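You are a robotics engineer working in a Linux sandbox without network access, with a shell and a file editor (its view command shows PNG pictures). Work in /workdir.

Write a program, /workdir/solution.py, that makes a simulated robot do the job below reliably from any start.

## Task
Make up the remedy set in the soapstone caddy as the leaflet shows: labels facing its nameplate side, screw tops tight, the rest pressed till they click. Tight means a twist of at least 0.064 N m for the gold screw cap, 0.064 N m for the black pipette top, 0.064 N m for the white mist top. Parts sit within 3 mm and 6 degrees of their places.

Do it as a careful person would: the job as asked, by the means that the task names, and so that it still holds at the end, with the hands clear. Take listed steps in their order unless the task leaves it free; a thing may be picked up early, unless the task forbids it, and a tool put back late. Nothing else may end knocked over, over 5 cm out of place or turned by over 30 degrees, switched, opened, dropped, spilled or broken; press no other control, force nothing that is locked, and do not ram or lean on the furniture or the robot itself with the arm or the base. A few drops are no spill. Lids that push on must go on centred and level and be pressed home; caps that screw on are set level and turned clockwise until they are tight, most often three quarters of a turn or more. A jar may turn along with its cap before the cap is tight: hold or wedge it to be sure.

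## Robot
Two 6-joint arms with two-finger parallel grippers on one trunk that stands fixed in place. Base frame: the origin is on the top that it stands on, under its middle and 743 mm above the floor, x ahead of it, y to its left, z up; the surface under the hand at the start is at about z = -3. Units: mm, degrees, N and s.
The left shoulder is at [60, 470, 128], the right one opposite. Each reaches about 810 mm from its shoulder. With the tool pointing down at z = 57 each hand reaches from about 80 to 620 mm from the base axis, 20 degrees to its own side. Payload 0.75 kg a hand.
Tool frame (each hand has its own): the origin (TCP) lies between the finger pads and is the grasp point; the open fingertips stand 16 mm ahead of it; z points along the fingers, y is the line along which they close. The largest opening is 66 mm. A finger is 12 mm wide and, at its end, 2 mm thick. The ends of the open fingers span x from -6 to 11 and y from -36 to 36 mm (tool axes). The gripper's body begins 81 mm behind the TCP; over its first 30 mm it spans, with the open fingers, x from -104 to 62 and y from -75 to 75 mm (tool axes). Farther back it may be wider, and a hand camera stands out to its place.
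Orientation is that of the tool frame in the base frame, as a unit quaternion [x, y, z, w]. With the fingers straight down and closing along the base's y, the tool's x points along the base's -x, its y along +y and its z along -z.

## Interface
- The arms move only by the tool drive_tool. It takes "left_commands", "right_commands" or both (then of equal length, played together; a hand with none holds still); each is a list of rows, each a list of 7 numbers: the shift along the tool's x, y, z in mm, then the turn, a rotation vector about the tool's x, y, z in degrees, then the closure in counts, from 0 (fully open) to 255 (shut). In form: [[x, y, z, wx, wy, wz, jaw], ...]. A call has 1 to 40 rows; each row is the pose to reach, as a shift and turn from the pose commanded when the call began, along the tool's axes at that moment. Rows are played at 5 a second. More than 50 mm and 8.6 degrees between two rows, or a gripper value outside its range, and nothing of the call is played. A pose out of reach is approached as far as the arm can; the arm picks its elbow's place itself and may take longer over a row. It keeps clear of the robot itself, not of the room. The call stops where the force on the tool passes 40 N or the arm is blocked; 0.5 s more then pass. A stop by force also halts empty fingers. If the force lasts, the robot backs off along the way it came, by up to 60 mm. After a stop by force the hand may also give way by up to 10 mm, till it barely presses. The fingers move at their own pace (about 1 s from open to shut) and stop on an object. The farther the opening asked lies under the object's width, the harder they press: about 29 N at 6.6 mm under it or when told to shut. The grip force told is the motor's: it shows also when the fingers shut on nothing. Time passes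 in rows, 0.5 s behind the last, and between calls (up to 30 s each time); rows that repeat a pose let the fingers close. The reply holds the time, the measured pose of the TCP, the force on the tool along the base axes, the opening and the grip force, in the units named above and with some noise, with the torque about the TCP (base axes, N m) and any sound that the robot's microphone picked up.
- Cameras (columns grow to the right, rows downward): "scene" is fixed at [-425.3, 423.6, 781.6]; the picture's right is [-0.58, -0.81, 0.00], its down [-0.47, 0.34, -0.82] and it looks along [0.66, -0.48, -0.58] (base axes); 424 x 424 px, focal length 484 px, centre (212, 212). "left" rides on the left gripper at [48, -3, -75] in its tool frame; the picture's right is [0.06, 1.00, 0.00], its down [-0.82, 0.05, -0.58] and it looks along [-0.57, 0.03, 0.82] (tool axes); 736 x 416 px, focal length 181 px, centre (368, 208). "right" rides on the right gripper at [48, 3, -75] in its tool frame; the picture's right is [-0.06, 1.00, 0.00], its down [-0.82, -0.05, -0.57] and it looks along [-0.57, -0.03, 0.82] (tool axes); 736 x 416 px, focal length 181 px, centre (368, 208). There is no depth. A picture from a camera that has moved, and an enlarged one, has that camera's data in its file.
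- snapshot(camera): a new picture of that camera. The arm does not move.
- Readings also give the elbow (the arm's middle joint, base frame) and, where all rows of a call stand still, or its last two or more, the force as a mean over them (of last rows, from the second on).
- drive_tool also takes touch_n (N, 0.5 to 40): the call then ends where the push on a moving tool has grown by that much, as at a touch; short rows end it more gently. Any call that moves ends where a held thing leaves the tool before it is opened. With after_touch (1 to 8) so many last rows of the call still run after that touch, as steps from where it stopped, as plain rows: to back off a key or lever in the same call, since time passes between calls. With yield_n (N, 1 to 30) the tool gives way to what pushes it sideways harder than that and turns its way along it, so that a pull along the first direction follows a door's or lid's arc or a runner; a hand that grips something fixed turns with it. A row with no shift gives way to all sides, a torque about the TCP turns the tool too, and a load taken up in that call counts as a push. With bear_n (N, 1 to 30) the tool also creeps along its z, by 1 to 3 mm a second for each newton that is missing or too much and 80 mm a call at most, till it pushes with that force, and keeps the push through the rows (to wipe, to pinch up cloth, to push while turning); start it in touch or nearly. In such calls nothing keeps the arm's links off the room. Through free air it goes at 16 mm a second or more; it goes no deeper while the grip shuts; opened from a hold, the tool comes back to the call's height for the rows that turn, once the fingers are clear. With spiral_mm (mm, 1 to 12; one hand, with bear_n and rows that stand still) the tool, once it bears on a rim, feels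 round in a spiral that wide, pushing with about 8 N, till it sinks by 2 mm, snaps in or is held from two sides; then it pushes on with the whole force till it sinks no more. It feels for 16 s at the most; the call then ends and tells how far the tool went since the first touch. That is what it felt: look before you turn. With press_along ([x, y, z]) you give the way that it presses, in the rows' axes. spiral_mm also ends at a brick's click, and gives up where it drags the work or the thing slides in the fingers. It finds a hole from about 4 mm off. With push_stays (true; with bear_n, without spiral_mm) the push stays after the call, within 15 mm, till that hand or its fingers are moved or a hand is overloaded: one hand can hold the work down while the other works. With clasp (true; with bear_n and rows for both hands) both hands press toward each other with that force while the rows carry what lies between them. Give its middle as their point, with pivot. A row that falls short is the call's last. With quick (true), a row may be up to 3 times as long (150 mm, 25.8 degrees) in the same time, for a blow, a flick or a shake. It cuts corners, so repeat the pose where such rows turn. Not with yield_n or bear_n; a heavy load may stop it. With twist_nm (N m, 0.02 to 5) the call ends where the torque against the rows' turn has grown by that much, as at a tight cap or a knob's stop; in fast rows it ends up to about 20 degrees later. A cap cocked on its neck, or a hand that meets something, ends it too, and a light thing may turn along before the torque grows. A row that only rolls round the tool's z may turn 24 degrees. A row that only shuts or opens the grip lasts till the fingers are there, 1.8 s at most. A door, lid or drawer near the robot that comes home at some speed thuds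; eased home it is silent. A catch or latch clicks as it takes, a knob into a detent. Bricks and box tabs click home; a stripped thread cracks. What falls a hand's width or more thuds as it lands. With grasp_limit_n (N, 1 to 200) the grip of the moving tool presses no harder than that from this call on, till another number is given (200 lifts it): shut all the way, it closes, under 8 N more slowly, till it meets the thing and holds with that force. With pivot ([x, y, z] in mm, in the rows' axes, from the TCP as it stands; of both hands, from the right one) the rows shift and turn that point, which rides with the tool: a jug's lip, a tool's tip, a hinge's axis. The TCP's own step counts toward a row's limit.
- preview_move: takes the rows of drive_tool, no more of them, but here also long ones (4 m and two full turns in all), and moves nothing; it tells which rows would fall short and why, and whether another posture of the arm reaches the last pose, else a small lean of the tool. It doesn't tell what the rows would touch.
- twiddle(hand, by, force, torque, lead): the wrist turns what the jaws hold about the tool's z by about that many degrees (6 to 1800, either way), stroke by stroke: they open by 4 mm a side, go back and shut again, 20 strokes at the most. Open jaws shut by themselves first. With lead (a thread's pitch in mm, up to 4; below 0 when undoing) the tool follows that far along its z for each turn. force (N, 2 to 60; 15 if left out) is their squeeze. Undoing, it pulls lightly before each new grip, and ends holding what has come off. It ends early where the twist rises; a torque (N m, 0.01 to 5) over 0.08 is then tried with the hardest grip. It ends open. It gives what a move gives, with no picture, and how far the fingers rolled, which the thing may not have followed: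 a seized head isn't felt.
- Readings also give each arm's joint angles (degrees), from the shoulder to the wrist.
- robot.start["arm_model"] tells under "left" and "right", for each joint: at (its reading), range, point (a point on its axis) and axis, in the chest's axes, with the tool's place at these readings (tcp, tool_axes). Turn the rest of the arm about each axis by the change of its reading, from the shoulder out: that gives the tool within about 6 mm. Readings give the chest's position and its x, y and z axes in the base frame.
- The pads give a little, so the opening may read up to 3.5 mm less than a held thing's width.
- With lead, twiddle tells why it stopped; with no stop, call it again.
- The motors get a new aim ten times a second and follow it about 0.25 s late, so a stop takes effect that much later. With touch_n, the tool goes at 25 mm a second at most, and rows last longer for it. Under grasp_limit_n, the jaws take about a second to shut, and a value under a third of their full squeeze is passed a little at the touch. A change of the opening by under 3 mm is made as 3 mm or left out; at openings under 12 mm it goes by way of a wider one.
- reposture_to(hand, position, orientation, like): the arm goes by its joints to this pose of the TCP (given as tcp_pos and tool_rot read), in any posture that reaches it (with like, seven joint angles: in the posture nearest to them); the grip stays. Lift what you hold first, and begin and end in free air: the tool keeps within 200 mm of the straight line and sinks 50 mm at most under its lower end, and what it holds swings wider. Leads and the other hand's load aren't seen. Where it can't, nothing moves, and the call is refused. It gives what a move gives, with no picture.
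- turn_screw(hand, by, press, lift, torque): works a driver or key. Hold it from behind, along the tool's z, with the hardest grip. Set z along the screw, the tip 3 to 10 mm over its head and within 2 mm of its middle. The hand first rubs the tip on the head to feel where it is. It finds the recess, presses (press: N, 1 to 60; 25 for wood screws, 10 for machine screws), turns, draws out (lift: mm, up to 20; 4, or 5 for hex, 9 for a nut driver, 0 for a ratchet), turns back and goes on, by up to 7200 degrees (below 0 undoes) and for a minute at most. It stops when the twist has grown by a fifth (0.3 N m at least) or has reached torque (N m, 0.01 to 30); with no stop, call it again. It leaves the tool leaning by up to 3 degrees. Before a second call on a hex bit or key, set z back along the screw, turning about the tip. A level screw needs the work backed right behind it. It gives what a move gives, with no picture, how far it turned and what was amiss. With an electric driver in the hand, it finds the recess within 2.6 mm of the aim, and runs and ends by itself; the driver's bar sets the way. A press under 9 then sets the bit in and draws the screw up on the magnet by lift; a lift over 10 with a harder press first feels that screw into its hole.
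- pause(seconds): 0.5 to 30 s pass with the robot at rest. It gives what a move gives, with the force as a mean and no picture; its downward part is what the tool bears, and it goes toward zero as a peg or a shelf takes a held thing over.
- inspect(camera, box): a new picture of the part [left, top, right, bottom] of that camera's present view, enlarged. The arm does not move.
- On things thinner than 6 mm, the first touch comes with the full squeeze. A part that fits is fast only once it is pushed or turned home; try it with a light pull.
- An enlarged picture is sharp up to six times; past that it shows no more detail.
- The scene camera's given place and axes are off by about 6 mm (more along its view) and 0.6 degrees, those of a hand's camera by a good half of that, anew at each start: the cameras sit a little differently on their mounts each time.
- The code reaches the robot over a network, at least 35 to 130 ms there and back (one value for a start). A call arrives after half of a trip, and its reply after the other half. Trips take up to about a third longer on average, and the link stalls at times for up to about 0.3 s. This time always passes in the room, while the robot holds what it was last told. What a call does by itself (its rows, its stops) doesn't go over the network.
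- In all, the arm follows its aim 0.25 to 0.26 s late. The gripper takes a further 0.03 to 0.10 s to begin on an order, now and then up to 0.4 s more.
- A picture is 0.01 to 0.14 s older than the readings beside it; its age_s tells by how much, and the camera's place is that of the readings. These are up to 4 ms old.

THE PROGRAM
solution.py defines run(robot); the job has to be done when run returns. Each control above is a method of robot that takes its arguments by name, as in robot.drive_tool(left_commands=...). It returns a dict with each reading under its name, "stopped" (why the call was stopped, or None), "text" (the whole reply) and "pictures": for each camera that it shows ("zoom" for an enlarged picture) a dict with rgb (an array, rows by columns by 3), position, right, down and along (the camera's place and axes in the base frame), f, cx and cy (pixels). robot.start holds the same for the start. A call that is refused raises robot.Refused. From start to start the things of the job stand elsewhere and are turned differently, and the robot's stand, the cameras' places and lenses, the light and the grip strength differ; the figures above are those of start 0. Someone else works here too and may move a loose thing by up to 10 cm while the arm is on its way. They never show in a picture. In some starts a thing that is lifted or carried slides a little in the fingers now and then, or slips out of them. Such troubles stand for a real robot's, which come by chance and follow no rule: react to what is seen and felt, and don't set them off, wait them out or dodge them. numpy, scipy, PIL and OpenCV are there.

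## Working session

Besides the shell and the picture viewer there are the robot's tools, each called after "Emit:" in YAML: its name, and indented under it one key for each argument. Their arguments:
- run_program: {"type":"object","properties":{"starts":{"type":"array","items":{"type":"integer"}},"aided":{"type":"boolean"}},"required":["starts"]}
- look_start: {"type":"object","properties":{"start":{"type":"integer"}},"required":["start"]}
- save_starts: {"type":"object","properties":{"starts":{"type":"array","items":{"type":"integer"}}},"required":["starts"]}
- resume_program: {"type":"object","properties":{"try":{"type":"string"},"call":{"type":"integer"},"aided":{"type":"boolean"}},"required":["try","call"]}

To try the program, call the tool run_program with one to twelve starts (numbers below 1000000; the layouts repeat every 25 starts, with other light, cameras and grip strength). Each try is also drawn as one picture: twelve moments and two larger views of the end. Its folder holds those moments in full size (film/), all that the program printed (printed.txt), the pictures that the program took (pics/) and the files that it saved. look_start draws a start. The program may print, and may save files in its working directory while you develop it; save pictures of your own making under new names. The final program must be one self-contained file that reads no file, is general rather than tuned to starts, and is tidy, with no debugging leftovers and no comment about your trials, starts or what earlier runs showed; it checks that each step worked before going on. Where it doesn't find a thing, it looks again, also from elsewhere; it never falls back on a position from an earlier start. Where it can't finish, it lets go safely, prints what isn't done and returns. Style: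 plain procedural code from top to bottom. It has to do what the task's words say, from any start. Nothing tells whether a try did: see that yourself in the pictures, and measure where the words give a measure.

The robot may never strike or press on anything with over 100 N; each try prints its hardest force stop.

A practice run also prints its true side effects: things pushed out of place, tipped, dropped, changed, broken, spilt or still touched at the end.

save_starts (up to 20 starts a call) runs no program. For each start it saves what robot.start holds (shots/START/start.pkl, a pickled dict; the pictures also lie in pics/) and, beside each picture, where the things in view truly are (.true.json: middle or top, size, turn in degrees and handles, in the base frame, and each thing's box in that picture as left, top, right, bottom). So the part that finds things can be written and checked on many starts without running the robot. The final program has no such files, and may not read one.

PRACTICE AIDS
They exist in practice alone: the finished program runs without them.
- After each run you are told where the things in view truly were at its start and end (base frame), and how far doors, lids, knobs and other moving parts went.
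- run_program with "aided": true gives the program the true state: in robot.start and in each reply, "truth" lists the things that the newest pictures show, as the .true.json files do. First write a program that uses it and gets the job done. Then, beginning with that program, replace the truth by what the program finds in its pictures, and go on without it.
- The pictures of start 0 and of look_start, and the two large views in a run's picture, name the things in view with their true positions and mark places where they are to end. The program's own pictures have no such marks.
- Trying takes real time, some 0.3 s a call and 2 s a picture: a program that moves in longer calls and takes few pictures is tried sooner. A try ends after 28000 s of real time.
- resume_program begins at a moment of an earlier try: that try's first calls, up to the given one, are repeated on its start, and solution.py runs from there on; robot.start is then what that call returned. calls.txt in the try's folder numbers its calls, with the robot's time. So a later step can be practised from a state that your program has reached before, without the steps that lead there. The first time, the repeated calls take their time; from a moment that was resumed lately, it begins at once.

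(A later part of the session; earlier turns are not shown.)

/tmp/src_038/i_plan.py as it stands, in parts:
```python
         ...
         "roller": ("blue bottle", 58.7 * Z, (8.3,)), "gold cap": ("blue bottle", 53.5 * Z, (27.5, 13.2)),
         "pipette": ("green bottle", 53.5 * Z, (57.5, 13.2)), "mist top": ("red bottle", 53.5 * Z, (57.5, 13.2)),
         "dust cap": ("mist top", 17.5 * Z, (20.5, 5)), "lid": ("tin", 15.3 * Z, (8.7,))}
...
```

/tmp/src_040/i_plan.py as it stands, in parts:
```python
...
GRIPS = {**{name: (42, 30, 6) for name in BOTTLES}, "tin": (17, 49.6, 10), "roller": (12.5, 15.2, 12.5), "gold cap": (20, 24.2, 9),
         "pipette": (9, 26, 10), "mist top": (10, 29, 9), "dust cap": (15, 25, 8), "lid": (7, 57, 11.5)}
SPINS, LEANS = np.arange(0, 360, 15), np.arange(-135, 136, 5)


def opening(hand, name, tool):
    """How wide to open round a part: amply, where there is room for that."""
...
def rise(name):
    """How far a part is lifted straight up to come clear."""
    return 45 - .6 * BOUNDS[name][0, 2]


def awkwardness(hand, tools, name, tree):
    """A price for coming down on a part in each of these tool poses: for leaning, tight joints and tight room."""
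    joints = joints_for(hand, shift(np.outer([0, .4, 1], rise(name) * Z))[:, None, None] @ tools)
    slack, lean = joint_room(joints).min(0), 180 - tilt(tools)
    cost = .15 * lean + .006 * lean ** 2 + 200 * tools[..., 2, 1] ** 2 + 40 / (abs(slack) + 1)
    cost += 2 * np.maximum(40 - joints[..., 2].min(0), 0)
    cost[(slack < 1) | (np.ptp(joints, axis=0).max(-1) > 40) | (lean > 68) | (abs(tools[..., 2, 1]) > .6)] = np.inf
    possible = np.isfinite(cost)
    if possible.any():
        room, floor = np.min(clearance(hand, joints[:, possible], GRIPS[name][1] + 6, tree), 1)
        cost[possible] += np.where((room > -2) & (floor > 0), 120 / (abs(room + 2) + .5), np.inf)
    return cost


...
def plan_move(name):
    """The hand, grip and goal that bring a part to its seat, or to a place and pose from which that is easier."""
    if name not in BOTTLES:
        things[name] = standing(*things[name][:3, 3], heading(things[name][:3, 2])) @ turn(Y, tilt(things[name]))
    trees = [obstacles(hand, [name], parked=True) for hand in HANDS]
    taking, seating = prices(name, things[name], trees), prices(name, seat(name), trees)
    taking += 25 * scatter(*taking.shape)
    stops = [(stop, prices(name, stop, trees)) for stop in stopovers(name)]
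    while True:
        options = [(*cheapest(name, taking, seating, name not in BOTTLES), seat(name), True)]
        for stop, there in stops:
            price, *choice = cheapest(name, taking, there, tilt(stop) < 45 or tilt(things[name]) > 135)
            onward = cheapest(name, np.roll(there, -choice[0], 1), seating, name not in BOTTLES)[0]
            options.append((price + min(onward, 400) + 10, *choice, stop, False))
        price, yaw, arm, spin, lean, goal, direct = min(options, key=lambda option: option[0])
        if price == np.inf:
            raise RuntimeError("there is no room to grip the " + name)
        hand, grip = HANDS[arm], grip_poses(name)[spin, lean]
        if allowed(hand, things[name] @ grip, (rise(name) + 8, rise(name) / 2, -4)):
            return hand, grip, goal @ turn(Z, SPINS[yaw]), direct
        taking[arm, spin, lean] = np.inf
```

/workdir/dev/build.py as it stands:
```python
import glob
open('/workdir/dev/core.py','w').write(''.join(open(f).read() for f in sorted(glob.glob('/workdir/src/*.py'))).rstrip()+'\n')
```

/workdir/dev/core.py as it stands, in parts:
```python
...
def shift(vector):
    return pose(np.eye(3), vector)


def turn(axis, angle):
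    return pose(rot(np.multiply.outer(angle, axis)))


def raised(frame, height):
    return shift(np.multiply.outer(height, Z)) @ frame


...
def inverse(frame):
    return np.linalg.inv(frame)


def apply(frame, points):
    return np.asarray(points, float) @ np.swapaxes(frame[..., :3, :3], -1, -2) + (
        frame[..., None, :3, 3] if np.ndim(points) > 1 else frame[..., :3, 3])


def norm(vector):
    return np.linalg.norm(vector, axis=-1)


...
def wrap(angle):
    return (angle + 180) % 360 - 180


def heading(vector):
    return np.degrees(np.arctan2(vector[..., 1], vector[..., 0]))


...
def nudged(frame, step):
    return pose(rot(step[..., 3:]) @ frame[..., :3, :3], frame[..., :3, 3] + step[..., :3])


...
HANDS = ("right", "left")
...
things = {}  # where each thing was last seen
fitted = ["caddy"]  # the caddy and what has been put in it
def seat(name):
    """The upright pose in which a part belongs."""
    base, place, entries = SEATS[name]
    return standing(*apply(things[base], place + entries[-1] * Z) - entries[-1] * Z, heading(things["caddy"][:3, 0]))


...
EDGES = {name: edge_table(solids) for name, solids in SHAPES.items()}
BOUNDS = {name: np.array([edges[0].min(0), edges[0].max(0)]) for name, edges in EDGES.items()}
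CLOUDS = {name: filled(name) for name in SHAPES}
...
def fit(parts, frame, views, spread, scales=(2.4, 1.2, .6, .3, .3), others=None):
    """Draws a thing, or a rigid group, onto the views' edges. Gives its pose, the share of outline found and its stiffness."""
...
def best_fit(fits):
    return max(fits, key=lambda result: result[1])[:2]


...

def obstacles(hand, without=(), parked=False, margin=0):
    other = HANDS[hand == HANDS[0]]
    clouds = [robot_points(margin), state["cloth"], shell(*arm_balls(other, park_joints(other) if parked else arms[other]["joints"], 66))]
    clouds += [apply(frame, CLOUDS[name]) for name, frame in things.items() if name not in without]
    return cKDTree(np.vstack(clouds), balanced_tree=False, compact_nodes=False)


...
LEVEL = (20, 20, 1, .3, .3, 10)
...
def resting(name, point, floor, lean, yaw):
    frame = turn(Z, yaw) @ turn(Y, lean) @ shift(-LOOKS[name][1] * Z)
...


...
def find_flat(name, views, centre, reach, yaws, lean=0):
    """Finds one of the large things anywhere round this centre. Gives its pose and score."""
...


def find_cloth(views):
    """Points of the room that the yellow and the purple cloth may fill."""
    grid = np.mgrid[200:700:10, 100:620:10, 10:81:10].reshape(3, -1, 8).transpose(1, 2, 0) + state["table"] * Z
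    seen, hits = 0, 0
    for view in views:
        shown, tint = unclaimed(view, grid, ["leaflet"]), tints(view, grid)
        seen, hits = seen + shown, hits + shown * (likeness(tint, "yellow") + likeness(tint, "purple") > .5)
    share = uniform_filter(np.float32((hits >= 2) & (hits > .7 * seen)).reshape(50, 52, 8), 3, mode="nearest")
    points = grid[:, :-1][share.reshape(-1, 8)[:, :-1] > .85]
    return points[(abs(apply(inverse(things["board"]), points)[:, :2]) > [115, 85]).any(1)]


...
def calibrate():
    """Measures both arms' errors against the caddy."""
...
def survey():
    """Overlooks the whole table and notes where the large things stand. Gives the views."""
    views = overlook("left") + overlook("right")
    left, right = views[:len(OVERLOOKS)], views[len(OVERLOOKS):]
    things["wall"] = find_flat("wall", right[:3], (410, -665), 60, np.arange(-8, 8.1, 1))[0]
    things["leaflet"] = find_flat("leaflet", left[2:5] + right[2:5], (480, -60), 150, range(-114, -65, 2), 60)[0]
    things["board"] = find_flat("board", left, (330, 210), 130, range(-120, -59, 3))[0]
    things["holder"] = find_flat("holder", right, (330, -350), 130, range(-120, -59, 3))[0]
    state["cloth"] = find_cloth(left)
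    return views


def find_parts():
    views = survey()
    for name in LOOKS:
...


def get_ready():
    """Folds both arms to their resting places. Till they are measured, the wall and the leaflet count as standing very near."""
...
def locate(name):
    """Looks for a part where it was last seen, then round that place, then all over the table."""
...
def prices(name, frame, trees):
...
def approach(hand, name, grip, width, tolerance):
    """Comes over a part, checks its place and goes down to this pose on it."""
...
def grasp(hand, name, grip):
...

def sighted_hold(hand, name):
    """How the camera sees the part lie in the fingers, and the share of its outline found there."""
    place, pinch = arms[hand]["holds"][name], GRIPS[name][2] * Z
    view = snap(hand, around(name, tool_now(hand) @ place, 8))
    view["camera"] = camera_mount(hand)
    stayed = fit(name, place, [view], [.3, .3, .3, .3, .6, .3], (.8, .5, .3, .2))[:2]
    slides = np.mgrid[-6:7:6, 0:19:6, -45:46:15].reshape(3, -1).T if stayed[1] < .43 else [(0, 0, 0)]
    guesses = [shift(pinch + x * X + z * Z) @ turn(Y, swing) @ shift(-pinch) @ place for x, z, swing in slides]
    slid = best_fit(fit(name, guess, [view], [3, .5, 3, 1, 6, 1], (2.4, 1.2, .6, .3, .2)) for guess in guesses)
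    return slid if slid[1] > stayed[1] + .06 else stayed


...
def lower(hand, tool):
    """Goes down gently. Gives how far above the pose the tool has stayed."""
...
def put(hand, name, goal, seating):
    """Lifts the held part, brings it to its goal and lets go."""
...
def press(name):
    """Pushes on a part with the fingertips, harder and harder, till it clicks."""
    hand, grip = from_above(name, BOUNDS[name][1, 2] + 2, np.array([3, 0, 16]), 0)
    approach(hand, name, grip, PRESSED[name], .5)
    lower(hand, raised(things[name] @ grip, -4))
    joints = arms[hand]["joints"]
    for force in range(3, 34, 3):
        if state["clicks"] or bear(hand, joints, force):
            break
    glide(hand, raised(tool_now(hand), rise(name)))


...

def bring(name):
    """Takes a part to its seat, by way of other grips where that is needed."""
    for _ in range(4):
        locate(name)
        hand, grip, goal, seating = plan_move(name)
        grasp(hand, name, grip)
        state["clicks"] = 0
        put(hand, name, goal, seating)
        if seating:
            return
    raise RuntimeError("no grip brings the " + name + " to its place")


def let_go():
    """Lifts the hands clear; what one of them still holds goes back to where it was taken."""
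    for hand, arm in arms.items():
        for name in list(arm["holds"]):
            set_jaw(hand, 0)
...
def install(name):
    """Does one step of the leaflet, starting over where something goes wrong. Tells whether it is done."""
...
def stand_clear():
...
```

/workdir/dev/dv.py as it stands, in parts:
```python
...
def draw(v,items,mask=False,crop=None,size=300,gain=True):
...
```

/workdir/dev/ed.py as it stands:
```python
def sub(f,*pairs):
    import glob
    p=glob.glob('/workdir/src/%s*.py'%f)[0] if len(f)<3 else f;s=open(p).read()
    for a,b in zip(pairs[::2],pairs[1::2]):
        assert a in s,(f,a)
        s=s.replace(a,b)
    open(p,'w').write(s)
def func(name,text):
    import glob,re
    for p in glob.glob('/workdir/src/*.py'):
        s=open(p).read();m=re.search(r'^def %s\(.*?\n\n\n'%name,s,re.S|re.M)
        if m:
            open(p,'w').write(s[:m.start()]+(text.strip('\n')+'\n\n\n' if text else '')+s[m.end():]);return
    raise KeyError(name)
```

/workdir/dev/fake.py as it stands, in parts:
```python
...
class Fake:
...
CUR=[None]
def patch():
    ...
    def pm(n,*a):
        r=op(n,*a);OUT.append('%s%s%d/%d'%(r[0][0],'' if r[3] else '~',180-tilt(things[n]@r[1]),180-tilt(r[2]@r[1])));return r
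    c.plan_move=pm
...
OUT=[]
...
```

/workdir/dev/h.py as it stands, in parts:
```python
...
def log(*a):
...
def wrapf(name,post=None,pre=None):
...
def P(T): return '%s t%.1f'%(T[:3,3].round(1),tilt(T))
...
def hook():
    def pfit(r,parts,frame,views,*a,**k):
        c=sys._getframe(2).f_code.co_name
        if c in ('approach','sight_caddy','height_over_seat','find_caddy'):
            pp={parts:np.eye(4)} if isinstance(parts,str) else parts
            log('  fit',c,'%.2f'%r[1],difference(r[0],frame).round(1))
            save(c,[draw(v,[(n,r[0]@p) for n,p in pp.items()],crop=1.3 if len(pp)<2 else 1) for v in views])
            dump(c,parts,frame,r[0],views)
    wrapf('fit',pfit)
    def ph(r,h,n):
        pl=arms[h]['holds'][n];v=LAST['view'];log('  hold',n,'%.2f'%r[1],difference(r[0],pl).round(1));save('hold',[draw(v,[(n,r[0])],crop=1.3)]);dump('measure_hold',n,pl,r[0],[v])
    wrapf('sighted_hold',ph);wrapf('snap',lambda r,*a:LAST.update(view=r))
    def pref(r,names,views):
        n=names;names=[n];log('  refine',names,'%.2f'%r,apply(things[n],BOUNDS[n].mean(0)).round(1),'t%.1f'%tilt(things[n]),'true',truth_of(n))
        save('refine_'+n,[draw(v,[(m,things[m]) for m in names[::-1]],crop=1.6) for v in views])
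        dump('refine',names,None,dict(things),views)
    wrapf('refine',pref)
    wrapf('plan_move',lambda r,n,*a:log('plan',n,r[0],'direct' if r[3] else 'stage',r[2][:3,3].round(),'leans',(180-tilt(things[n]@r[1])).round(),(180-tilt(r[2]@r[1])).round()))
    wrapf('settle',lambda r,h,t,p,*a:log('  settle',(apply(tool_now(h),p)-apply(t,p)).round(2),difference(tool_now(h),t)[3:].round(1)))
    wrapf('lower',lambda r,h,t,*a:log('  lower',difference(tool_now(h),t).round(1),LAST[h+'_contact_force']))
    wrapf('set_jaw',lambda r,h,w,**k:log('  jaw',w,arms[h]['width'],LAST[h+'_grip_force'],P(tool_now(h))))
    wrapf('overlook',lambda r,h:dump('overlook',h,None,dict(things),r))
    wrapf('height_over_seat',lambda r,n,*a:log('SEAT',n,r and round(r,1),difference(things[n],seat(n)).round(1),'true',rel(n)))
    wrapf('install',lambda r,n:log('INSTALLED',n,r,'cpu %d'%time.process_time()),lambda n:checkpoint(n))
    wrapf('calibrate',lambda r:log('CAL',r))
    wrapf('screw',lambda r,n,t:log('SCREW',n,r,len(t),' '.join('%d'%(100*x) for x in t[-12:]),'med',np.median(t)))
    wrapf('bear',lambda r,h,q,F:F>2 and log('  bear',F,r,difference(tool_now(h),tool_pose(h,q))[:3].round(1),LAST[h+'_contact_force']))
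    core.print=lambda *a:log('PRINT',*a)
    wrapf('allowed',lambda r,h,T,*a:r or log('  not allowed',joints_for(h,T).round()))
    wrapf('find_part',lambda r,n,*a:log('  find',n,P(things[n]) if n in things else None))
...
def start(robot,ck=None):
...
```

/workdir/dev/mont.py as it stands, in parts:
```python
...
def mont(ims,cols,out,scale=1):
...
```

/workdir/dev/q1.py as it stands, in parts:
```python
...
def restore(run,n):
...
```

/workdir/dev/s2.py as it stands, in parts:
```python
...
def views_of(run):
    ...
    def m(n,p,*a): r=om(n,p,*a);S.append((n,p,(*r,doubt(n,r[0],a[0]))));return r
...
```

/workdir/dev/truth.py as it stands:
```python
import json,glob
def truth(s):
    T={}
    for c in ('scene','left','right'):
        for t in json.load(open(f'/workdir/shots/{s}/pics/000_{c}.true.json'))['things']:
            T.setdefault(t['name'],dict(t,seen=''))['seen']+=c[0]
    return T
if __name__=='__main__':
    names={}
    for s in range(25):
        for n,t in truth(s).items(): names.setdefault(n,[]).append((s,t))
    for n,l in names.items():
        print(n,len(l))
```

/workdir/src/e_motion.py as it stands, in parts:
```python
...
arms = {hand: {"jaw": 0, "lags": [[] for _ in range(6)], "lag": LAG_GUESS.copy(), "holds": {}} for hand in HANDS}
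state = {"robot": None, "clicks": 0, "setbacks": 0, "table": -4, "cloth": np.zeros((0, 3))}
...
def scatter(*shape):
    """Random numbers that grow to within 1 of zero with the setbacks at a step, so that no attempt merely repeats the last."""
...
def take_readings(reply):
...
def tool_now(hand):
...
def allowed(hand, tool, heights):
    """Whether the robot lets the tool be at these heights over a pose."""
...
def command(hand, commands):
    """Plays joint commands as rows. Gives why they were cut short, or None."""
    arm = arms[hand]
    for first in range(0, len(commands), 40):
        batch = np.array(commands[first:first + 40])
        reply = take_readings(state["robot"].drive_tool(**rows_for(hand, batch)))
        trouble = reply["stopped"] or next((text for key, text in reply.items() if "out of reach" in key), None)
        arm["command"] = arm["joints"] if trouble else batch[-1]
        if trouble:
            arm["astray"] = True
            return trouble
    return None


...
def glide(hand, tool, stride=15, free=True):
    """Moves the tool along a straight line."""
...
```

```bash
cd /workdir/dev; cat > /tmp/r2.py <<'E'
import sys;sys.path.insert(0,'/workdir/dev')
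from q1 import *
from truth import truth
for run in sorted(glob.glob('/workdir/runs/03[46789]_start*')):
    run=os.path.basename(run);cks=glob.glob(f'/workdir/runs/{run}/ck_*.pkl')
    if not cks: continue
    restore(run,min(int(f.split('_')[-1][:-4]) for f in cks))
    T={NAMES.get(n,n):t for n,t in truth(int(run.split('start')[1])%25).items()};o=''
    for n in ('leaflet','board','holder'):
        if n in T:
            e=apply(things[n],BOUNDS[n].mean(0))[:2]-T[n]['centre'][:2];a=wrap(heading(things[n][:3,0])-T[n]['yaw'])
            if n=='leaflet' or norm(e)>8 or abs(a)>3: o+=' %s %s %.0f'%(n,e.round(),a)
    print(run,o,'wall y@400 %.0f yaw %.0f'%(-700-apply(inverse(things['wall']),[400,-700,0])[1],heading(things['wall'][:3,0])),len(state['cloth']))
E
python3 /tmp/r2.py
```

```text
034_start106  leaflet [-21.   3.] 1 wall y@400 -665 yaw 4 1385
034_start111  leaflet [-19. -10.] -1 wall y@400 -636 yaw 2 612
036_start100  leaflet [-13. -13.] -1 wall y@400 -675 yaw -1 1662
036_start103  leaflet [-15.  -8.] -0 board [ 7. -5.] -0 wall y@400 -619 yaw 2 1392
036_start105  leaflet [-23.  -1.] 0 wall y@400 -659 yaw 2 1914
036_start107  leaflet [-19.   3.] -0 wall y@400 -651 yaw 3 1707
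036_start108  leaflet [-25.  -1.] -1 wall y@400 -627 yaw 7 1598
036_start109  leaflet [-13. -19.] -1 wall y@400 -652 yaw 3 1338
036_start110  leaflet [-15. 106.] -2 wall y@400 -711 yaw 0 867
036_start112  leaflet [-17.  -1.] 0 wall y@400 -677 yaw -1 1439
036_start114  leaflet [-17.   5.] 1 wall y@400 -693 yaw -6 1829
036_start121  leaflet [-20.   2.] 0 wall y@400 -606 yaw 7 875
037_start113  leaflet [-11.  -5.] 0 holder [9. 1.] -0 wall y@400 -701 yaw -3 1612
037_start115  leaflet [-10.  -8.] 2 wall y@400 -702 yaw -2 1391
037_start117  wall y@400 -661 yaw -3 1693
037_start118  leaflet [-25.  -1.] 0 wall y@400 -643 yaw 5 1567
037_start119  leaflet [-18.  -1.] -0 wall y@400 -662 yaw -3 853
037_start120  leaflet [-14. -10.] 1 wall y@400 -726 yaw -2 1136
037_start122  leaflet [-21.   5.] -0 wall y@400 -711 yaw -5 1367
037_start123  leaflet [-20.  -2.] 1 wall y@400 -677 yaw -2 1720
037_start124  leaflet [-15.   5.] 1 wall y@400 -618 yaw 2 928
037_start139  leaflet [-12.   4.] 0 wall y@400 -694 yaw -7 1701
038_start119  leaflet [-19.  -1.] -0 wall y@400 -663 yaw -3 861
038_start126  leaflet [-22.  -4.] -0 wall y@400 -686 yaw -0 880
038_start129  leaflet [-20.  -1.] -1 wall y@400 -662 yaw 1 920
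038_start131  leaflet [-15.  11.] 6 wall y@400 -666 yaw 4 933
038_start134  leaflet [ -6. -19.] 0 wall y@400 -653 yaw 3 1750
038_start136  leaflet [-21. -10.] -0 wall y@400 -636 yaw 2 1556
038_start142  wall y@400 -663 yaw -3 1100
038_start145  leaflet [-21.  -8.] -0 wall y@400 -727 yaw -2 938
039_start150  leaflet [-12. -19.] 0 wall y@400 -676 yaw -1 927
039_start156  leaflet [-22.   2.] 0 wall y@400 -665 yaw 4 1241
039_start159  leaflet [ -6. -18.] 0 wall y@400 -654 yaw 3 1654
039_start161  leaflet [-20. -10.] -0 wall y@400 -637 yaw 2 1222
039_start163  leaflet [-12.  -4.] 0 wall y@400 -698 yaw -3 923
039_start168  leaflet [-23.   8.] -0 wall y@400 -643 yaw 5 1708
```

```bash
cd /workdir/dev; grep -n "def draw" -A14 dv.py; cat > /tmp/r3.py <<'E'
import sys;sys.path.insert(0,'/workdir/dev')
from s2 import *
ims=[]
for run in ('036_start110','039_start159'):
    V=views_of(run);L,R=V[:8],V[8:]
    ims+=[draw(v,[('leaflet',things['leaflet'])]) for v in L[2:5]+R[2:5]]
    print(truth(int(run.split('start')[1])%25)['leaflet'])
mont(ims,3,'/tmp/m.png',.65)
E
python3 /tmp/r3.py
```

```text
12:def draw(v,items,mask=False,crop=None,size=300,gain=True):
13-    im=v['rgb'].copy();k=1;o=np.zeros(2)
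14-    if crop is not None:
15-        u=project(v,apply(items[0][1],EDGES[items[0][0]][0]));c=(u.max(0)+u.min(0))/2;w=(u.max(0)-u.min(0)).max()*crop;k=size/w;o=c-w/2
16-        im=cv2.warpAffine(im,np.array([[k,0,-k*o[0]],[0,k,-k*o[1]]]),(size,size),flags=cv2.INTER_CUBIC)
17-    if gain: im*=np.clip(120/max(im[im>0].mean() if (im>0).any() else 1,1),1,2.5)
18-    im=np.uint8(np.clip(im,0,255))[:,:,::-1].copy()
19-    if mask: im[cv2.morphologyEx(v['open'],cv2.MORPH_GRADIENT,np.ones((2,2)))>0]=(255,0,255)
20-    for i,(n,T) in enumerate(items):
21-        m,_=outline(v,n,T,{a:b for a,b in items if a!=n and a not in ("wall",)})
22-        if len(m):
23-            for u in (project(v,apply(T,m))-o)*k: cv2.circle(im,tuple(int(round(a*8)) for a in u),6,(255,255,0),-1,cv2.LINE_AA,3)
24-    return im
25-def cal(s):
26-    a,C=pickle.load(open(f'/workdir/runs/010_start{s}/cal.pkl','rb'));arm_error.update(a);return C
{'name': 'leaflet', 'centre': [568.0, -150.0, 126.0], 'size': [420.0, 193.0, 265.0], 'yaw': -90.0, 'tilt': 0, 'foot_top_z': [-7.0, 259.0], 'box': [69, 93, 203, 252], 'seen': 'slr'}
{'name': 'leaflet', 'centre': [601.0, -55.0, 131.0], 'size': [420.0, 193.0, 265.0], 'yaw': -78.0, 'tilt': 0, 'foot_top_z': [-2.0, 264.0], 'box': [16, 63, 185, 237], 'seen': 'slr'}
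```

View /tmp/m.png

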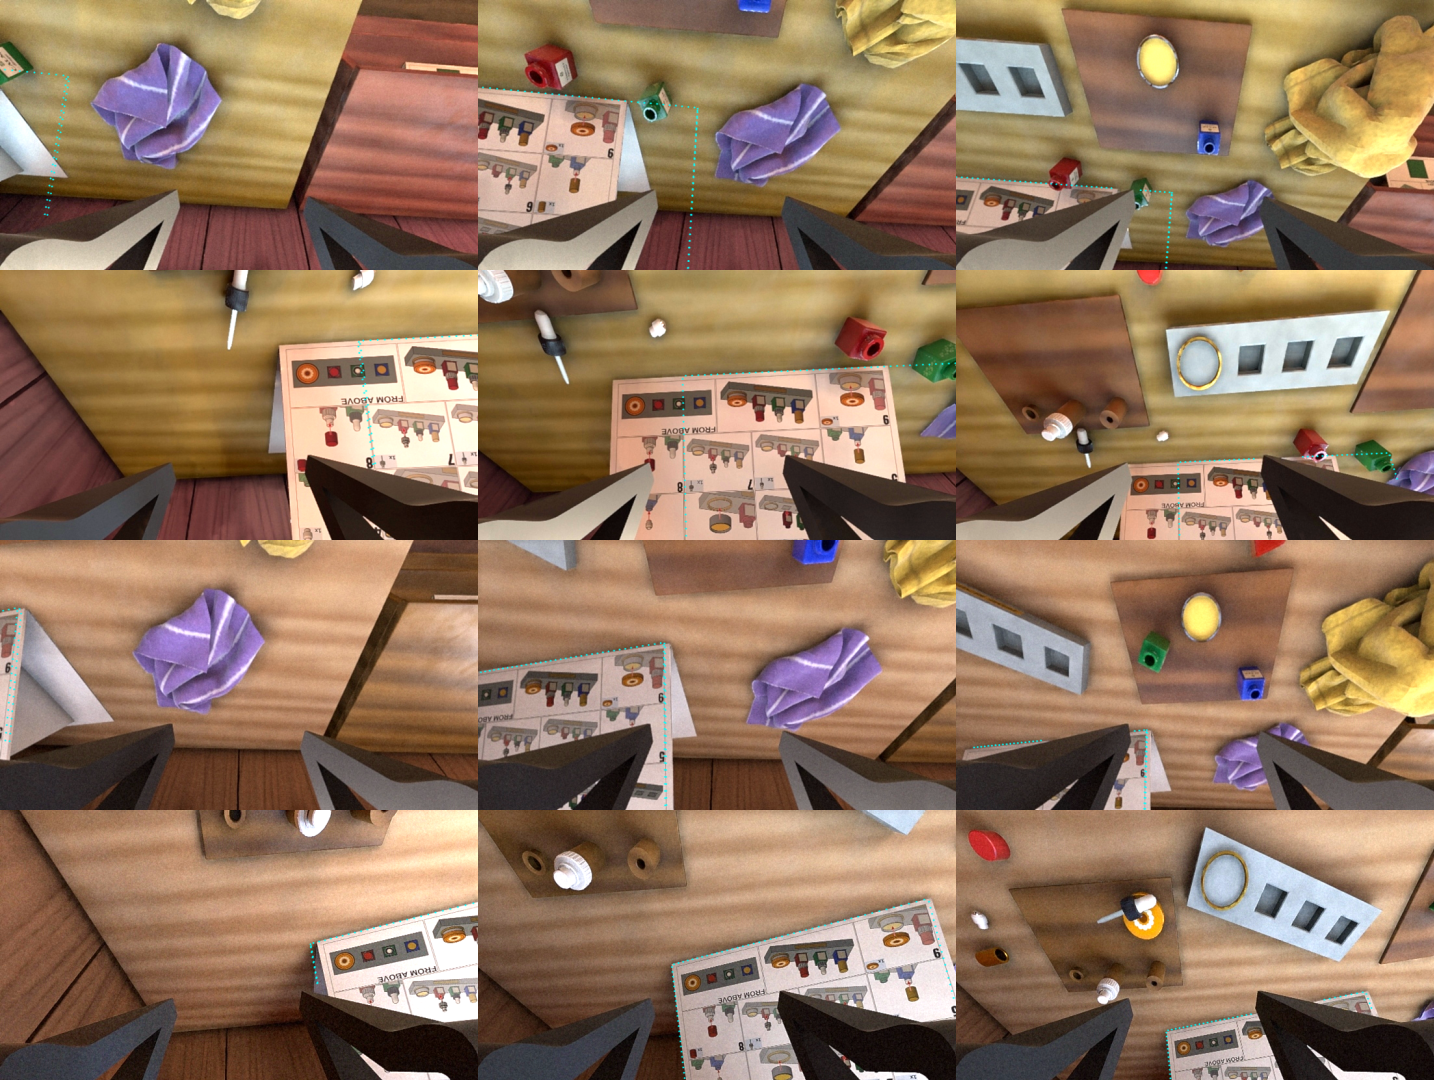

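```bash
cd /workdir/dev; python3 - <<'E'
from ed import *
sub('g_','''def find_cloth(views):''','''def find_leaflet(views):
    """Its printed lines look like its sides, so it is tried all along the line of its foot."""
    frame = find_flat("leaflet", views, (480, -60), 170, range(-114, -65, 2), 60)[0]
    frame = best_fit(fit("leaflet", frame @ shift(x * X), views, LEVEL, (6, 4, 2, 1)) for x in range(-160, 161, 20))[0]
    return best_fit(fit("leaflet", nudged(frame, np.r_[x * X, yaw * Z]), views, LEVEL, (4, 2, 1))
                    for x in (-12, 0, 12) for yaw in (-5, 0, 5))[0]


def find_cloth(views):''',
'''find_flat("leaflet", left[2:5] + right[2:5], (480, -60), 150, range(-114, -65, 2), 60)[0]''','''find_leaflet(left[2:5] + right[2:5])''')
sub('f_','''    return cKDTree(np.vstack(clouds)''','''    clouds += [apply(things["leaflet"], EDGES["leaflet"][0][::2]) * [1, 1, share] for share in np.arange(0, 1, .08)]
    return cKDTree(np.vstack(clouds)''',
'''def obstacles(hand, without=(), parked=False, margin=0):
''','''def obstacles(hand, without=(), parked=False, margin=0):
    """Points of all that this arm has to keep off, the stand under the leaflet included."""
''')
E
python3 build.py; cat > /tmp/r4.py <<'E'
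import sys;sys.path.insert(0,'/workdir/dev')
from s2 import *
for run in sorted(glob.glob('/workdir/runs/03[46789]_start*'))[int(sys.argv[1])::2]:
    run=os.path.basename(run);V=views_of(run);L,R=V[:8],V[8:];t=time.process_time();vs=L[2:5]+R[2:5]
    F=find_leaflet(vs);T=truth(int(run.split('start')[1])%25).get('leaflet');s=fit('leaflet',F,vs,LEVEL,(1,))[1]
    print(run[9:],T and (apply(F@turn(X,-60),96.5*Y)[:2]-T['centre'][:2]).round(),T and wrap(heading(F[:3,0])-T['yaw']).round(),'%.2f %.0fs'%(s,time.process_time()-t),end=' | ',flush=True)
E
python3 /tmp/r4.py 0 > /tmp/a0 & python3 /tmp/r4.py 1 > /tmp/a1; wait; cat /tmp/a0 /tmp/a1
```

```text
106 [-2.  0.] 0.0 0.50 2s | 100 [-0. -6.] -1.0 0.76 2s | 105 [-5.  0.] 0.0 0.54 2s | 108 [-6. -0.] -1.0 0.75 1s | 110 [-2. -5.] -1.0 0.77 1s | 114 [2. 3.] 1.0 0.73 1s | 113 [7. 3.] -0.0 0.67 1s | 117 None None 0.66 1s | 119 [ 1. -2.] -0.0 0.67 1s | 122 [-3.  1.] -0.0 0.70 2s | 124 [ 4. -1.] -0.0 0.66 1s | 119 [ 1. -2.] -0.0 0.48 1s | 129 [-1. -4.] -1.0 0.73 1s | 134 [  7. -10.] 1.0 0.54 2s | 142 None None 0.69 1s | 150 [-2. -6.] -1.0 0.63 2s | 159 [ 4. -9.] 1.0 0.52 2s | 163 [6. 3.] -0.0 0.69 1s | 111 [ -2. -10.] -1.0 0.52 2s | 103 [ 4. -8.] -1.0 0.61 2s | 107 [-2.  5.] -0.0 0.62 2s | 109 [ 2. -6.] -1.0 0.70 1s | 112 [ 3. -3.] 0.0 0.71 1s | 121 [-1.  4.] 0.0 0.68 1s | 115 [2. 2.] -0.0 0.61 1s | 118 [-4.  2.] 0.0 0.64 1s | 120 [-2. -1.] -0.0 0.65 1s | 123 [-1. -1.] 0.0 0.69 1s | 139 [3. 2.] 1.0 0.73 2s | 126 [-3. -4.] -0.0 0.71 1s | 131 [-3. -0.] -0.0 0.50 1s | 136 [-3. -9.] -0.0 0.56 2s | 145 [-2. -0.] -0.0 0.74 2s | 156 [1. 0.] 0.0 0.51 2s | 161 [ -3. -10.] -0.0 0.57 1s | 168 [-5.  1.] 0.0 0.66 1s | 
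```

```bash
cd /workdir/dev; python3 - <<'E'
from ed import *
sub('i_','''def awkwardness(hand, tools, name, tree):''','''def awkwardness(hand, tools, name, tree, shut=False):''',
'''joints[:, possible], GRIPS[name][1] + 6, tree)''','''joints[:, possible], 0 if shut else GRIPS[name][1] + 6, tree)''',
'''    """The hand, grip and goal that bring a part to its seat, or to a place and pose from which that is easier."""''',
'''    """The hand, grip and goal that bring a part to its seat, or to a pose from which that is easier; None where no grip has room."""''',
'''            raise RuntimeError("there is no room to grip the " + name)''','''            return None''')
open('/workdir/src/i_plan.py','a').write('''def plan_drag(name):
    """The hand, its pose on top of a part, and the way along the table that leads that part into the open."""
    cloud, trees = apply(things[name], CLOUDS[name]), [obstacles(hand, [name], parked=True) for hand in HANDS]
    ways = DRAG * turn(Z, SPINS)[:, :3, 0]
    gaps = trees[0].query(cloud[::9] + np.multiply.outer([.15, .3, .5, .75, 1], ways)[:, :, None], distance_upper_bound=50)[0]
    crowding = np.mean(np.exp(-gaps / 4) + .2 * np.exp(-gaps / 20), (0, 2)) * (1 + .3 * scatter(len(ways)))
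    top = shift([*apply(things[name], GRIPS[name][0] * Z)[:2], cloud[:, 2].max()])
    tools = np.hstack([top @ turn(Z, SPINS)[:, None] @ turn(Y, np.arange(130, 231, 10)) @ turn(X, cant) @ shift(-FINGERTIP)
                       for cant in (-20, 0, 20)])
    for way in ways[np.argsort(crowding)[:8]]:
        costs = np.array([sum(awkwardness(hand, shift(share * way) @ tools, name, tree, True) for share in (0, .5, 1))
                          for hand, tree in zip(HANDS, trees)])
        for index in np.argsort(costs, None)[:np.isfinite(costs).sum()][:30]:
            arm, spin, lean = np.unravel_index(index, costs.shape)
            if allowed(HANDS[arm], tools[spin, lean], (rise(name) + 8, -4)):
                return HANDS[arm], inverse(things[name]) @ tools[spin, lean], way
    raise RuntimeError("there is no room to reach the " + name)


''')
sub('i_','''SPINS, LEANS = np.arange(0, 360, 15), np.arange(-135, 136, 5)
''','''SPINS, LEANS = np.arange(0, 360, 15), np.arange(-135, 136, 5)
FINGERTIP = np.array([3, 0, 16])
DRAG = 45
''')
sub('k_','np.array([3, 0, 16])','FINGERTIP')
sub('j_','''def sighted_hold(''','''def drag(name):
    """Draws a part out of a tight place, with the shut fingertips resting on it."""
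    hand, grip, way = plan_drag(name)
    approach(hand, name, grip, 0, .8)
    tool = raised(things[name] @ grip, -5)
    lower(hand, tool)
    glide(hand, shift(way) @ tool, 3, free=False)
    things[name] = shift(.8 * way) @ things[name]
    glide(hand, raised(tool_now(hand), rise(name)))


def sighted_hold(''')
func('bring','''
def bring(name):
    """Takes a part to its seat, by way of other places and grips where that is needed."""
    for _ in range(5):
        locate(name)
        plan = plan_move(name)
        if plan is None:
            drag(name)
            continue
        hand, grip, goal, seating = plan
        grasp(hand, name, grip)
        state["clicks"] = 0
        put(hand, name, goal, seating)
        if seating:
            return
    raise RuntimeError("no grip brings the " + name + " to its place")
''')
sub('/workdir/dev/h.py',"lambda r,n,*a:log('plan',n,r[0],","lambda r,n,*a:log('plan',n,'NONE') if r is None else log('plan',n,r[0],",
"    wrapf('settle'","    wrapf('plan_drag',lambda r,n:log('DRAG',n,r[0],P(things[n]@r[1]),r[2].round()))\n    wrapf('settle'")
sub('/workdir/dev/fake.py',"r=op(n,*a);OUT.append(","r=op(n,*a);OUT.append('DRAG' if r is None else ")
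E
python3 build.py; cat > /tmp/f4.py <<'E'
import sys;sys.path.insert(0,'/workdir/dev')
from fake import *
import fake
patch()
run='036_start108'
cks=sorted(int(f.split('_')[-1][:-4]) for f in glob.glob(f'/workdir/runs/{run}/ck_*.pkl'))
for yaw in (98,278):
    restore(run,cks[1]);n='green bottle'
    things[n]=resting(n,[449,62,0],state['table'],90,yaw)
    f=Fake();state['robot']=f;OUT.clear();CUR[0]=n
    for k in HANDS: arms[k].update(command=f.q[k],holds={},astray=False)
    take_readings(f.start);t=time.process_time()
    r=plan_drag(n);print(r[0],h.P(things[n]@r[1]),r[2].round(),time.process_time()-t)
    try: core.install(n)
    except KeyboardInterrupt: pass
    print(OUT)
E
python3 /tmp/f4.py
```

```text
left [447.9  70.8  38.1] t170.0 [-12. -43.   0.] 0.4560342700000001
['DRAG', 'DRAG', 'DRAG', 'r~5/5', 'l55/34']
left [444.7  54.6  37.1] t170.0 [-12. -43.   0.] 0.44680119999999945
['DRAG', 'DRAG', 'DRAG', 'r~9/9', 'l55/34']
```

```bash
cd /workdir/dev; python3 - <<'E'
from ed import *
func('plan_drag','''
def ways_out(name, trees):
    """Shifts of a part along the table, first those that rub least on other things and end where it can be gripped."""
    ways = np.vstack(np.multiply.outer([30, 60, 90], turn(Z, SPINS)[:, :3, 0]))
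    swept = apply(things[name], CLOUDS[name][::9]) + np.linspace(0, ways, 10)[1:, :, None]
    gaps = trees[0].query(swept, distance_upper_bound=50)[0]
    crowding = np.mean(np.exp(-gaps / 4), 2).max(0) + .2 * np.mean(np.exp(-gaps[-1] / 20), 1)
    crowding *= 1 + .3 * scatter(len(ways))
    return ways[sorted(np.argsort(crowding)[:16],
                       key=lambda k: 3000 * crowding[k] + min(prices(name, shift(ways[k]) @ things[name], trees).min(), 200))]


def plan_drag(name):
    """The hand, its pose on top of a part, and the shift that leads that part into the open."""
    trees = [obstacles(hand, [name], parked=True) for hand in HANDS]
    top = shift([*apply(things[name], GRIPS[name][0] * Z)[:2], apply(things[name], CLOUDS[name])[:, 2].max()])
    tools = np.hstack([top @ turn(Z, SPINS)[:, None] @ turn(Y, np.arange(130, 231, 10)) @ turn(X, cant) @ shift(-FINGERTIP)
                       for cant in (-20, 0, 20)])
    for way in ways_out(name, trees):
        costs = np.array([sum(awkwardness(hand, shift(step) @ tools, name, tree, True) for step in np.linspace(0, way, 4))
                          for hand, tree in zip(HANDS, trees)])
        for index in np.argsort(costs, None)[:np.isfinite(costs).sum()][:30]:
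            arm, spin, lean = np.unravel_index(index, costs.shape)
            if allowed(HANDS[arm], tools[spin, lean], (rise(name) + 8, -4)):
                return HANDS[arm], inverse(things[name]) @ tools[spin, lean], way
    raise RuntimeError("there is no room to reach the " + name)
''')
sub('i_','DRAG = 45\n','')
E
python3 build.py; sed -i 's/    r=plan_drag(n);/    print(ways_out(n,[obstacles(k,[n],parked=True) for k in HANDS])[:8,:2].round().tolist());r=plan_drag(n);/' /tmp/f4.py; python3 /tmp/f4.py
```

```text
[[-30.0, 52.0], [-42.0, 42.0], [-21.0, 21.0], [-0.0, -90.0], [-15.0, 26.0], [-23.0, 87.0], [-16.0, 58.0], [-23.0, -87.0]]
left [445.1  69.4  37.9] t180.0 [-30.  52.   0.] 5.6540476889999995
['DRAG', 'l~5/5', 'l49/39']
[[-30.0, 52.0], [-23.0, -87.0], [-21.0, 21.0], [-16.0, 58.0], [-0.0, -90.0], [-15.0, 26.0], [-23.0, 87.0], [-16.0, -58.0]]
left [447.4  53.9  37.9] t180.0 [-30.  52.   0.] 5.606941958
['DRAG', 'l~5/5', 'l49/39']
```

```bash
cd /workdir; cat > solution.py <<'E'
import sys; sys.path.insert(0,'/workdir/dev')
from h import *
def run(robot):
    p=start(robot);state['robot']=p;take_readings(p.start)
    try:
        core.get_ready();core.calibrate();core.find_parts()
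        things['blue bottle']=seat('blue bottle');fitted.append('blue bottle')
        core.install('green bottle');core.stand_clear()
    except Exception: log('CRASH',traceback.format_exc())
E
```

```text
(no output)
```

Emit:
resume_program:
  try: "040_start308"
  call: 200
  aided: true

```text
start 308: the program ran to its end; ended at 283 s after 0 calls; force stops 0; side effects: none; picture: runs/041_start308/film.png
truly, at the start (base frame, mm): soapstone caddy middle [362.0, -47.0, 8.0], turned -103.0 degrees; blue square bottle middle [341.0, 303.0, 32.0], turned -73.0 degrees; green square bottle middle [345.0, 148.0, 32.0], turned -14.0 degrees; red square bottle middle [433.0, 325.0, 6.0], turned 108.0 degrees; open balm tin middle [284.0, 213.0, 11.0], turned -73.0 degrees; roller ball insert middle [324.0, -416.0, 6.0], turned 117.0 degrees; gold screw cap middle [470.0, -194.0, 3.0], turned -115.0 degrees; black pipette top middle [209.0, -115.0, 7.0], turned 175.0 degrees; white mist top middle [420.0, -315.0, 50.0], turned -75.0 degrees; red dust cap middle [197.0, -276.0, 4.0], turned 137.0 degrees; orange tin lid middle [402.0, -431.0, 5.0], turned -25.0 degrees; leaflet middle [569.0, -29.0, 123.0], turned -84.0 degrees; bottle board middle [323.0, 224.0, -5.0], turned -73.0 degrees; cap holder middle [379.0, -326.0, 22.0], turned -75.0 degrees; purple cloth middle [515.0, 384.0, 8.0], its own corners [[541.0, 427.0, -7.0], [594.0, 310.0, -9.0], [492.0, 404.0, 34.0], [463.0, 479.0, -9.0]], 27% lying open
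truly, at the end (base frame, mm): soapstone caddy middle [362.0, -47.0, 8.0], turned -103.0 degrees; blue square bottle middle [384.0, 46.0, 35.0], turned -102.0 degrees; green square bottle middle [449.0, 62.0, 11.0], turned -177.0 degrees; red square bottle middle [433.0, 325.0, 6.0], turned 108.0 degrees; open balm tin middle [284.0, 213.0, 11.0], turned -73.0 degrees; roller ball insert middle [324.0, -416.0, 6.0], turned 117.0 degrees; gold screw cap middle [470.0, -193.0, 3.0], turned -115.0 degrees; black pipette top middle [209.0, -115.0, 7.0], turned 175.0 degrees; white mist top middle [420.0, -315.0, 50.0], turned -75.0 degrees; red dust cap middle [197.0, -276.0, 4.0], turned 137.0 degrees; orange tin lid middle [402.0, -431.0, 5.0], turned -25.0 degrees; leaflet middle [570.0, -29.0, 123.0], turned -85.0 degrees; bottle board middle [323.0, 224.0, -5.0], turned -73.0 degrees; cap holder middle [379.0, -326.0, 22.0], turned -75.0 degrees; purple cloth middle [515.0, 384.0, 8.0], its own corners [[541.0, 427.0, -7.0], [594.0, 310.0, -9.0], [492.0, 404.0, 34.0], [463.0, 479.0, -9.0]], 27% lying open
```

```bash
cd /workdir; tail -5 runs/041_start308/log.txt; sed -n 200,204p runs/040_start308/calls.txt
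```

```text
  File "/workdir/dev/core.py", line 991, in get_ready
    arms[hand]["focal"] = state["robot"].start["pictures"][hand]["f"]
                          ~~~~~~~~~~~~~~~~~~~~~~~~~~~~~~~~^^^^^^
KeyError: 'right'

200 283.1 s reposture_to
201 283.1 s preview_move
202 287.5 s drive_tool
203 287.6 s preview_move
204 288.3 s reposture_to
```

```bash
cd /workdir; sed -i "s/^    try:/    p.start=dict(p.start,pictures={k:robot.snapshot(camera=k)['pictures'][k] for k in HANDS})\n    try:/" solution.py; cat solution.py
```

```text
import sys; sys.path.insert(0,'/workdir/dev')
from h import *
def run(robot):
    p=start(robot);state['robot']=p;take_readings(p.start)
    p.start=dict(p.start,pictures={k:robot.snapshot(camera=k)['pictures'][k] for k in HANDS})
    try:
        core.get_ready();core.calibrate();core.find_parts()
        things['blue bottle']=seat('blue bottle');fitted.append('blue bottle')
        core.install('green bottle');core.stand_clear()
    except Exception: log('CRASH',traceback.format_exc())
```

Emit:
resume_program:
  try: "040_start308"
  call: 200
  aided: true

```text
start 308: the program ran to its end; ended at 1193 s after 569 calls; force stops 0; side effects: none; picture: runs/042_start308/film.png
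truly, at the start (base frame, mm): soapstone caddy middle [362.0, -47.0, 8.0], turned -103.0 degrees; blue square bottle middle [341.0, 303.0, 32.0], turned -73.0 degrees; green square bottle middle [345.0, 148.0, 32.0], turned -14.0 degrees; red square bottle middle [433.0, 325.0, 6.0], turned 108.0 degrees; open balm tin middle [284.0, 213.0, 11.0], turned -73.0 degrees; roller ball insert middle [324.0, -416.0, 6.0], turned 117.0 degrees; gold screw cap middle [470.0, -194.0, 3.0], turned -115.0 degrees; black pipette top middle [209.0, -115.0, 7.0], turned 175.0 degrees; white mist top middle [420.0, -315.0, 50.0], turned -75.0 degrees; red dust cap middle [197.0, -276.0, 4.0], turned 137.0 degrees; orange tin lid middle [402.0, -431.0, 5.0], turned -25.0 degrees; leaflet middle [569.0, -29.0, 123.0], turned -84.0 degrees; bottle board middle [323.0, 224.0, -5.0], turned -73.0 degrees; cap holder middle [379.0, -326.0, 22.0], turned -75.0 degrees; purple cloth middle [515.0, 384.0, 8.0], its own corners [[541.0, 427.0, -7.0], [594.0, 310.0, -9.0], [492.0, 404.0, 34.0], [463.0, 479.0, -9.0]], 27% lying open
truly, at the end (base frame, mm): soapstone caddy middle [362.0, -47.0, 8.0], turned -103.0 degrees; blue square bottle middle [384.0, 46.0, 35.0], turned -102.0 degrees; green square bottle middle [371.0, -13.0, 35.0], turned -103.0 degrees; red square bottle middle [433.0, 325.0, 6.0], turned 108.0 degrees; open balm tin middle [283.0, 215.0, 11.0], turned -73.0 degrees; roller ball insert middle [324.0, -416.0, 6.0], turned 117.0 degrees; gold screw cap middle [470.0, -193.0, 3.0], turned -115.0 degrees; black pipette top middle [209.0, -115.0, 7.0], turned 175.0 degrees; white mist top middle [420.0, -315.0, 50.0], turned -75.0 degrees; red dust cap middle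 [197.0, -276.0, 4.0], turned 137.0 degrees; orange tin lid middle [402.0, -431.0, 5.0], turned -25.0 degrees; yellow t-shirt middle [274.0, 497.0, 25.0], its own corners (two of the hem, then the upper outer ends) [[213.0, 487.0, -8.0], [270.0, 499.0, -8.0], [318.0, 408.0, -8.0], [222.0, 562.0, -8.0]], the middle of its top edge [358.0, 492.0, -8.0], 19% lying open; cap holder middle [379.0, -326.0, 22.0], turned -75.0 degrees; bottle board middle [322.0, 226.0, -5.0], turned -73.0 degrees; purple cloth middle [515.0, 384.0, 8.0], its own corners [[541.0, 427.0, -7.0], [594.0, 310.0, -9.0], [492.0, 404.0, 34.0], [463.0, 479.0, -9.0]], 27% lying open
```

```bash
cd /workdir; grep -v "  find\|  pv\|settle\|fit " runs/042_start308/log.txt | cut -c1-170 | head -70
```

```text
74 CAL None
124 CHECKPOINT green bottle
134   refine ['green bottle'] 0.56 [445.7  62.7  12.7] t89.5 true ([449.0, 62.0, 11.0], -177.0, 90)
134 plan green bottle NONE
135 DRAG green bottle left [444.9  56.5  48.4] t160.0 [ -0. -90.   0.]
141   lower [ 0.9 -0.6 -0.6  0.1  0.   0.2] [1.9, -1.5, 5.3]
153   refine ['green bottle'] 0.21 [452.8   7.1  20.9] t81.0 true ([447.0, 62.0, 6.0], 94.0, 90)
175   refine ['green bottle'] 0.51 [443.1  62.5   6.3] t90.3 true ([447.0, 62.0, 6.0], 94.0, 90)
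175 plan green bottle NONE
176 DRAG green bottle left [442.5  56.3  37.6] t160.0 [ -0. -90.   0.]
196   lower [ 1.1 -1.2  6.8 -0.3 -0.4  0.3] [0.6, -1.0, 10.7]
208   refine ['green bottle'] 0.28 [453.8   3.4  20.2] t100.0 true ([449.0, 54.0, 6.0], 95.0, 90)
218   refine ['green bottle'] 0.17 [444.4  17.9  12.4] t81.8 true ([449.0, 54.0, 6.0], 95.0, 90)
242   refine ['green bottle'] 0.56 [445.9  54.1   6.3] t90.4 true ([449.0, 54.0, 6.0], 95.0, 90)
242 plan green bottle NONE
243 DRAG green bottle left [446.7  45.5  38. ] t170.0 [-16.  58.   0.]
250   lower [ 0.1 -0.5  5.4 -0.4 -0.2 -0.1] [-4.9, 5.6, 11.9]
260   refine ['green bottle'] 0.51 [439.2  84.1   6.6] t89.6 true ([442.0, 83.0, 6.0], 94.0, 90)
268   refine ['green bottle'] 0.56 [439.   84.3   6.4] t89.2 true ([442.0, 83.0, 6.0], 94.0, 90)
268 plan green bottle NONE
269 DRAG green bottle left [436.8  75.   37.7] t180.0 [-8. 29.  0.]
278   lower [ 0.4 -0.2  5.  -0.2 -0.2 -0.1] [5.9, -6.6, 14.5]
288   refine ['green bottle'] 0.59 [437.1  92.    6.6] t90.3 true ([441.0, 92.0, 6.0], 95.0, 90)
296   refine ['green bottle'] 0.59 [437.2  92.4   6.7] t89.4 true ([441.0, 92.0, 6.0], 95.0, 90)
296 plan green bottle NONE
297 DRAG green bottle left [434.9  83.9  37.9] t180.0 [-8. 29.  0.]
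303   lower [ 0.  -1.   5.2 -0.1  0.1  0. ] [1.3, -2.1, 11.9]
305 PRINT With the green bottle: no grip brings the green bottle to its place
330   refine ['green bottle'] 0.60 [435.3 105.2   6.6] t89.5 true ([438.0, 104.0, 6.0], 94.0, 90)
330 plan green bottle NONE
331 DRAG green bottle left [433.3  95.2  37.8] t180.0 [ 0. 90.  0.]
339   lower [-0.6 -0.3  4.8 -0.4 -0.  -0.1] [5.2, -7.5, 15.3]
349   refine ['green bottle'] 0.20 [420.  175.8  21.3] t90.5 true ([444.0, 112.0, 6.0], 101.0, 90)
369   refine ['green bottle'] 0.64 [440.  112.8   6.8] t89.9 true ([444.0, 112.0, 6.0], 101.0, 90)
369 plan green bottle NONE
370 DRAG green bottle left [438.9 102.9  38. ] t180.0 [-30.   0.   0.]
389   lower [ 0.4 -0.2  5.  -0.1  0.1 -0.1] [2.0, -1.9, 11.7]
399   refine ['green bottle'] 0.26 [431.6 122.6  11.9] t90.5 true ([441.0, 112.0, 6.0], 111.0, 90)
407   refine ['green bottle'] 0.56 [437.7 112.1   6.5] t89.7 true ([441.0, 112.0, 6.0], 111.0, 90)
407 plan green bottle NONE
408 DRAG green bottle left [436.3 102.1  37.6] t180.0 [ -0. -30.   0.]
417   lower [ 0.3  0.2  5.2 -0.1 -0.1  0.2] [5.5, -8.1, 15.2]
427   refine ['green bottle'] 0.61 [439.8 104.6   6.7] t89.9 true ([443.0, 104.0, 6.0], 98.0, 90)
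427 plan green bottle NONE
428 DRAG green bottle left [438.3  94.7  38. ] t180.0 [-29.   8.   0.]
434   lower [ 0.7 -0.6  4.7 -0.3 -0.1  0.1] [-2.1, 1.9, 9.5]
444   refine ['green bottle'] 0.58 [431.  107.5   6.5] t89.7 true ([435.0, 107.0, 6.0], 96.0, 90)
445 plan green bottle left stage [278. -15.   7.] leans 0.0 0.0
451   jaw 0 29.2 26.0 [430.  107.9  12. ] t179.5
455   lower [ 1.  -0.6 -1.2  0.  -0.2  0.1] [-3.5, 10.3, -0.5]
456   lower [-0.3  0.  -0.5  0.1  0.2  0.1] [0.7, -1.7, 3.4]
457   lower [-0.  -0.2  0.6  0.   0.1  0.1] [-0.2, -3.4, 3.8]
458   lower [-0.1  0.1  0.   0.1  0.2  0.1] [2.0, -2.4, 3.4]
459   lower [ 0.5  0.2 -2.6  0.1 -0.   0. ] [1.9, -3.3, 3.3]
460   lower [ 0.4 -0.7 -0.7  0.  -0.1  0. ] [1.2, -1.8, 4.0]
461   lower [ 0.4 -0.8  1.6 -0.  -0.1  0. ] [4.2, -9.7, 11.0]
462   jaw 44 44.4 0.2 [244.7 -15.5  10.7] t179.6
463 PRINT With the green bottle: no grip brings the green bottle to its place
486   refine ['green bottle'] 0.62 [246.4 -14.3   5.7] t89.2 true ([250.0, -16.0, 6.0], 0.0, 90)
487   not allowed [ -86.   39.   84.   51.   62. -109.]
488   not allowed [ -88.   41.   85.   56.   64. -113.]
489   not allowed [ -86.   41.   85.   57.   63. -112.]
490   not allowed [ -89.   42.   85.   61.   66. -117.]
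491   not allowed [-83.  38.  83.  40.  60. -99.]
492   not allowed [ -85.   38.   84.   46.   61. -104.]
493   not allowed [-70.  40.  71.   0.  68. 114.]
494 plan green bottle right stage [239.   6.   7.] leans 1.0 1.0
507   jaw 0 29.2 26.5 [241.8 -13.5  12.4] t179.2
511   lower [-1.6 -1.1 -1.6 -0.   0.1  0.1] [1.0, 5.8, 4.9]
512   lower [-0.2  0.3  0.4  0.2 -0.2  0.1] [-4.0, -12.3, 0.4]
```

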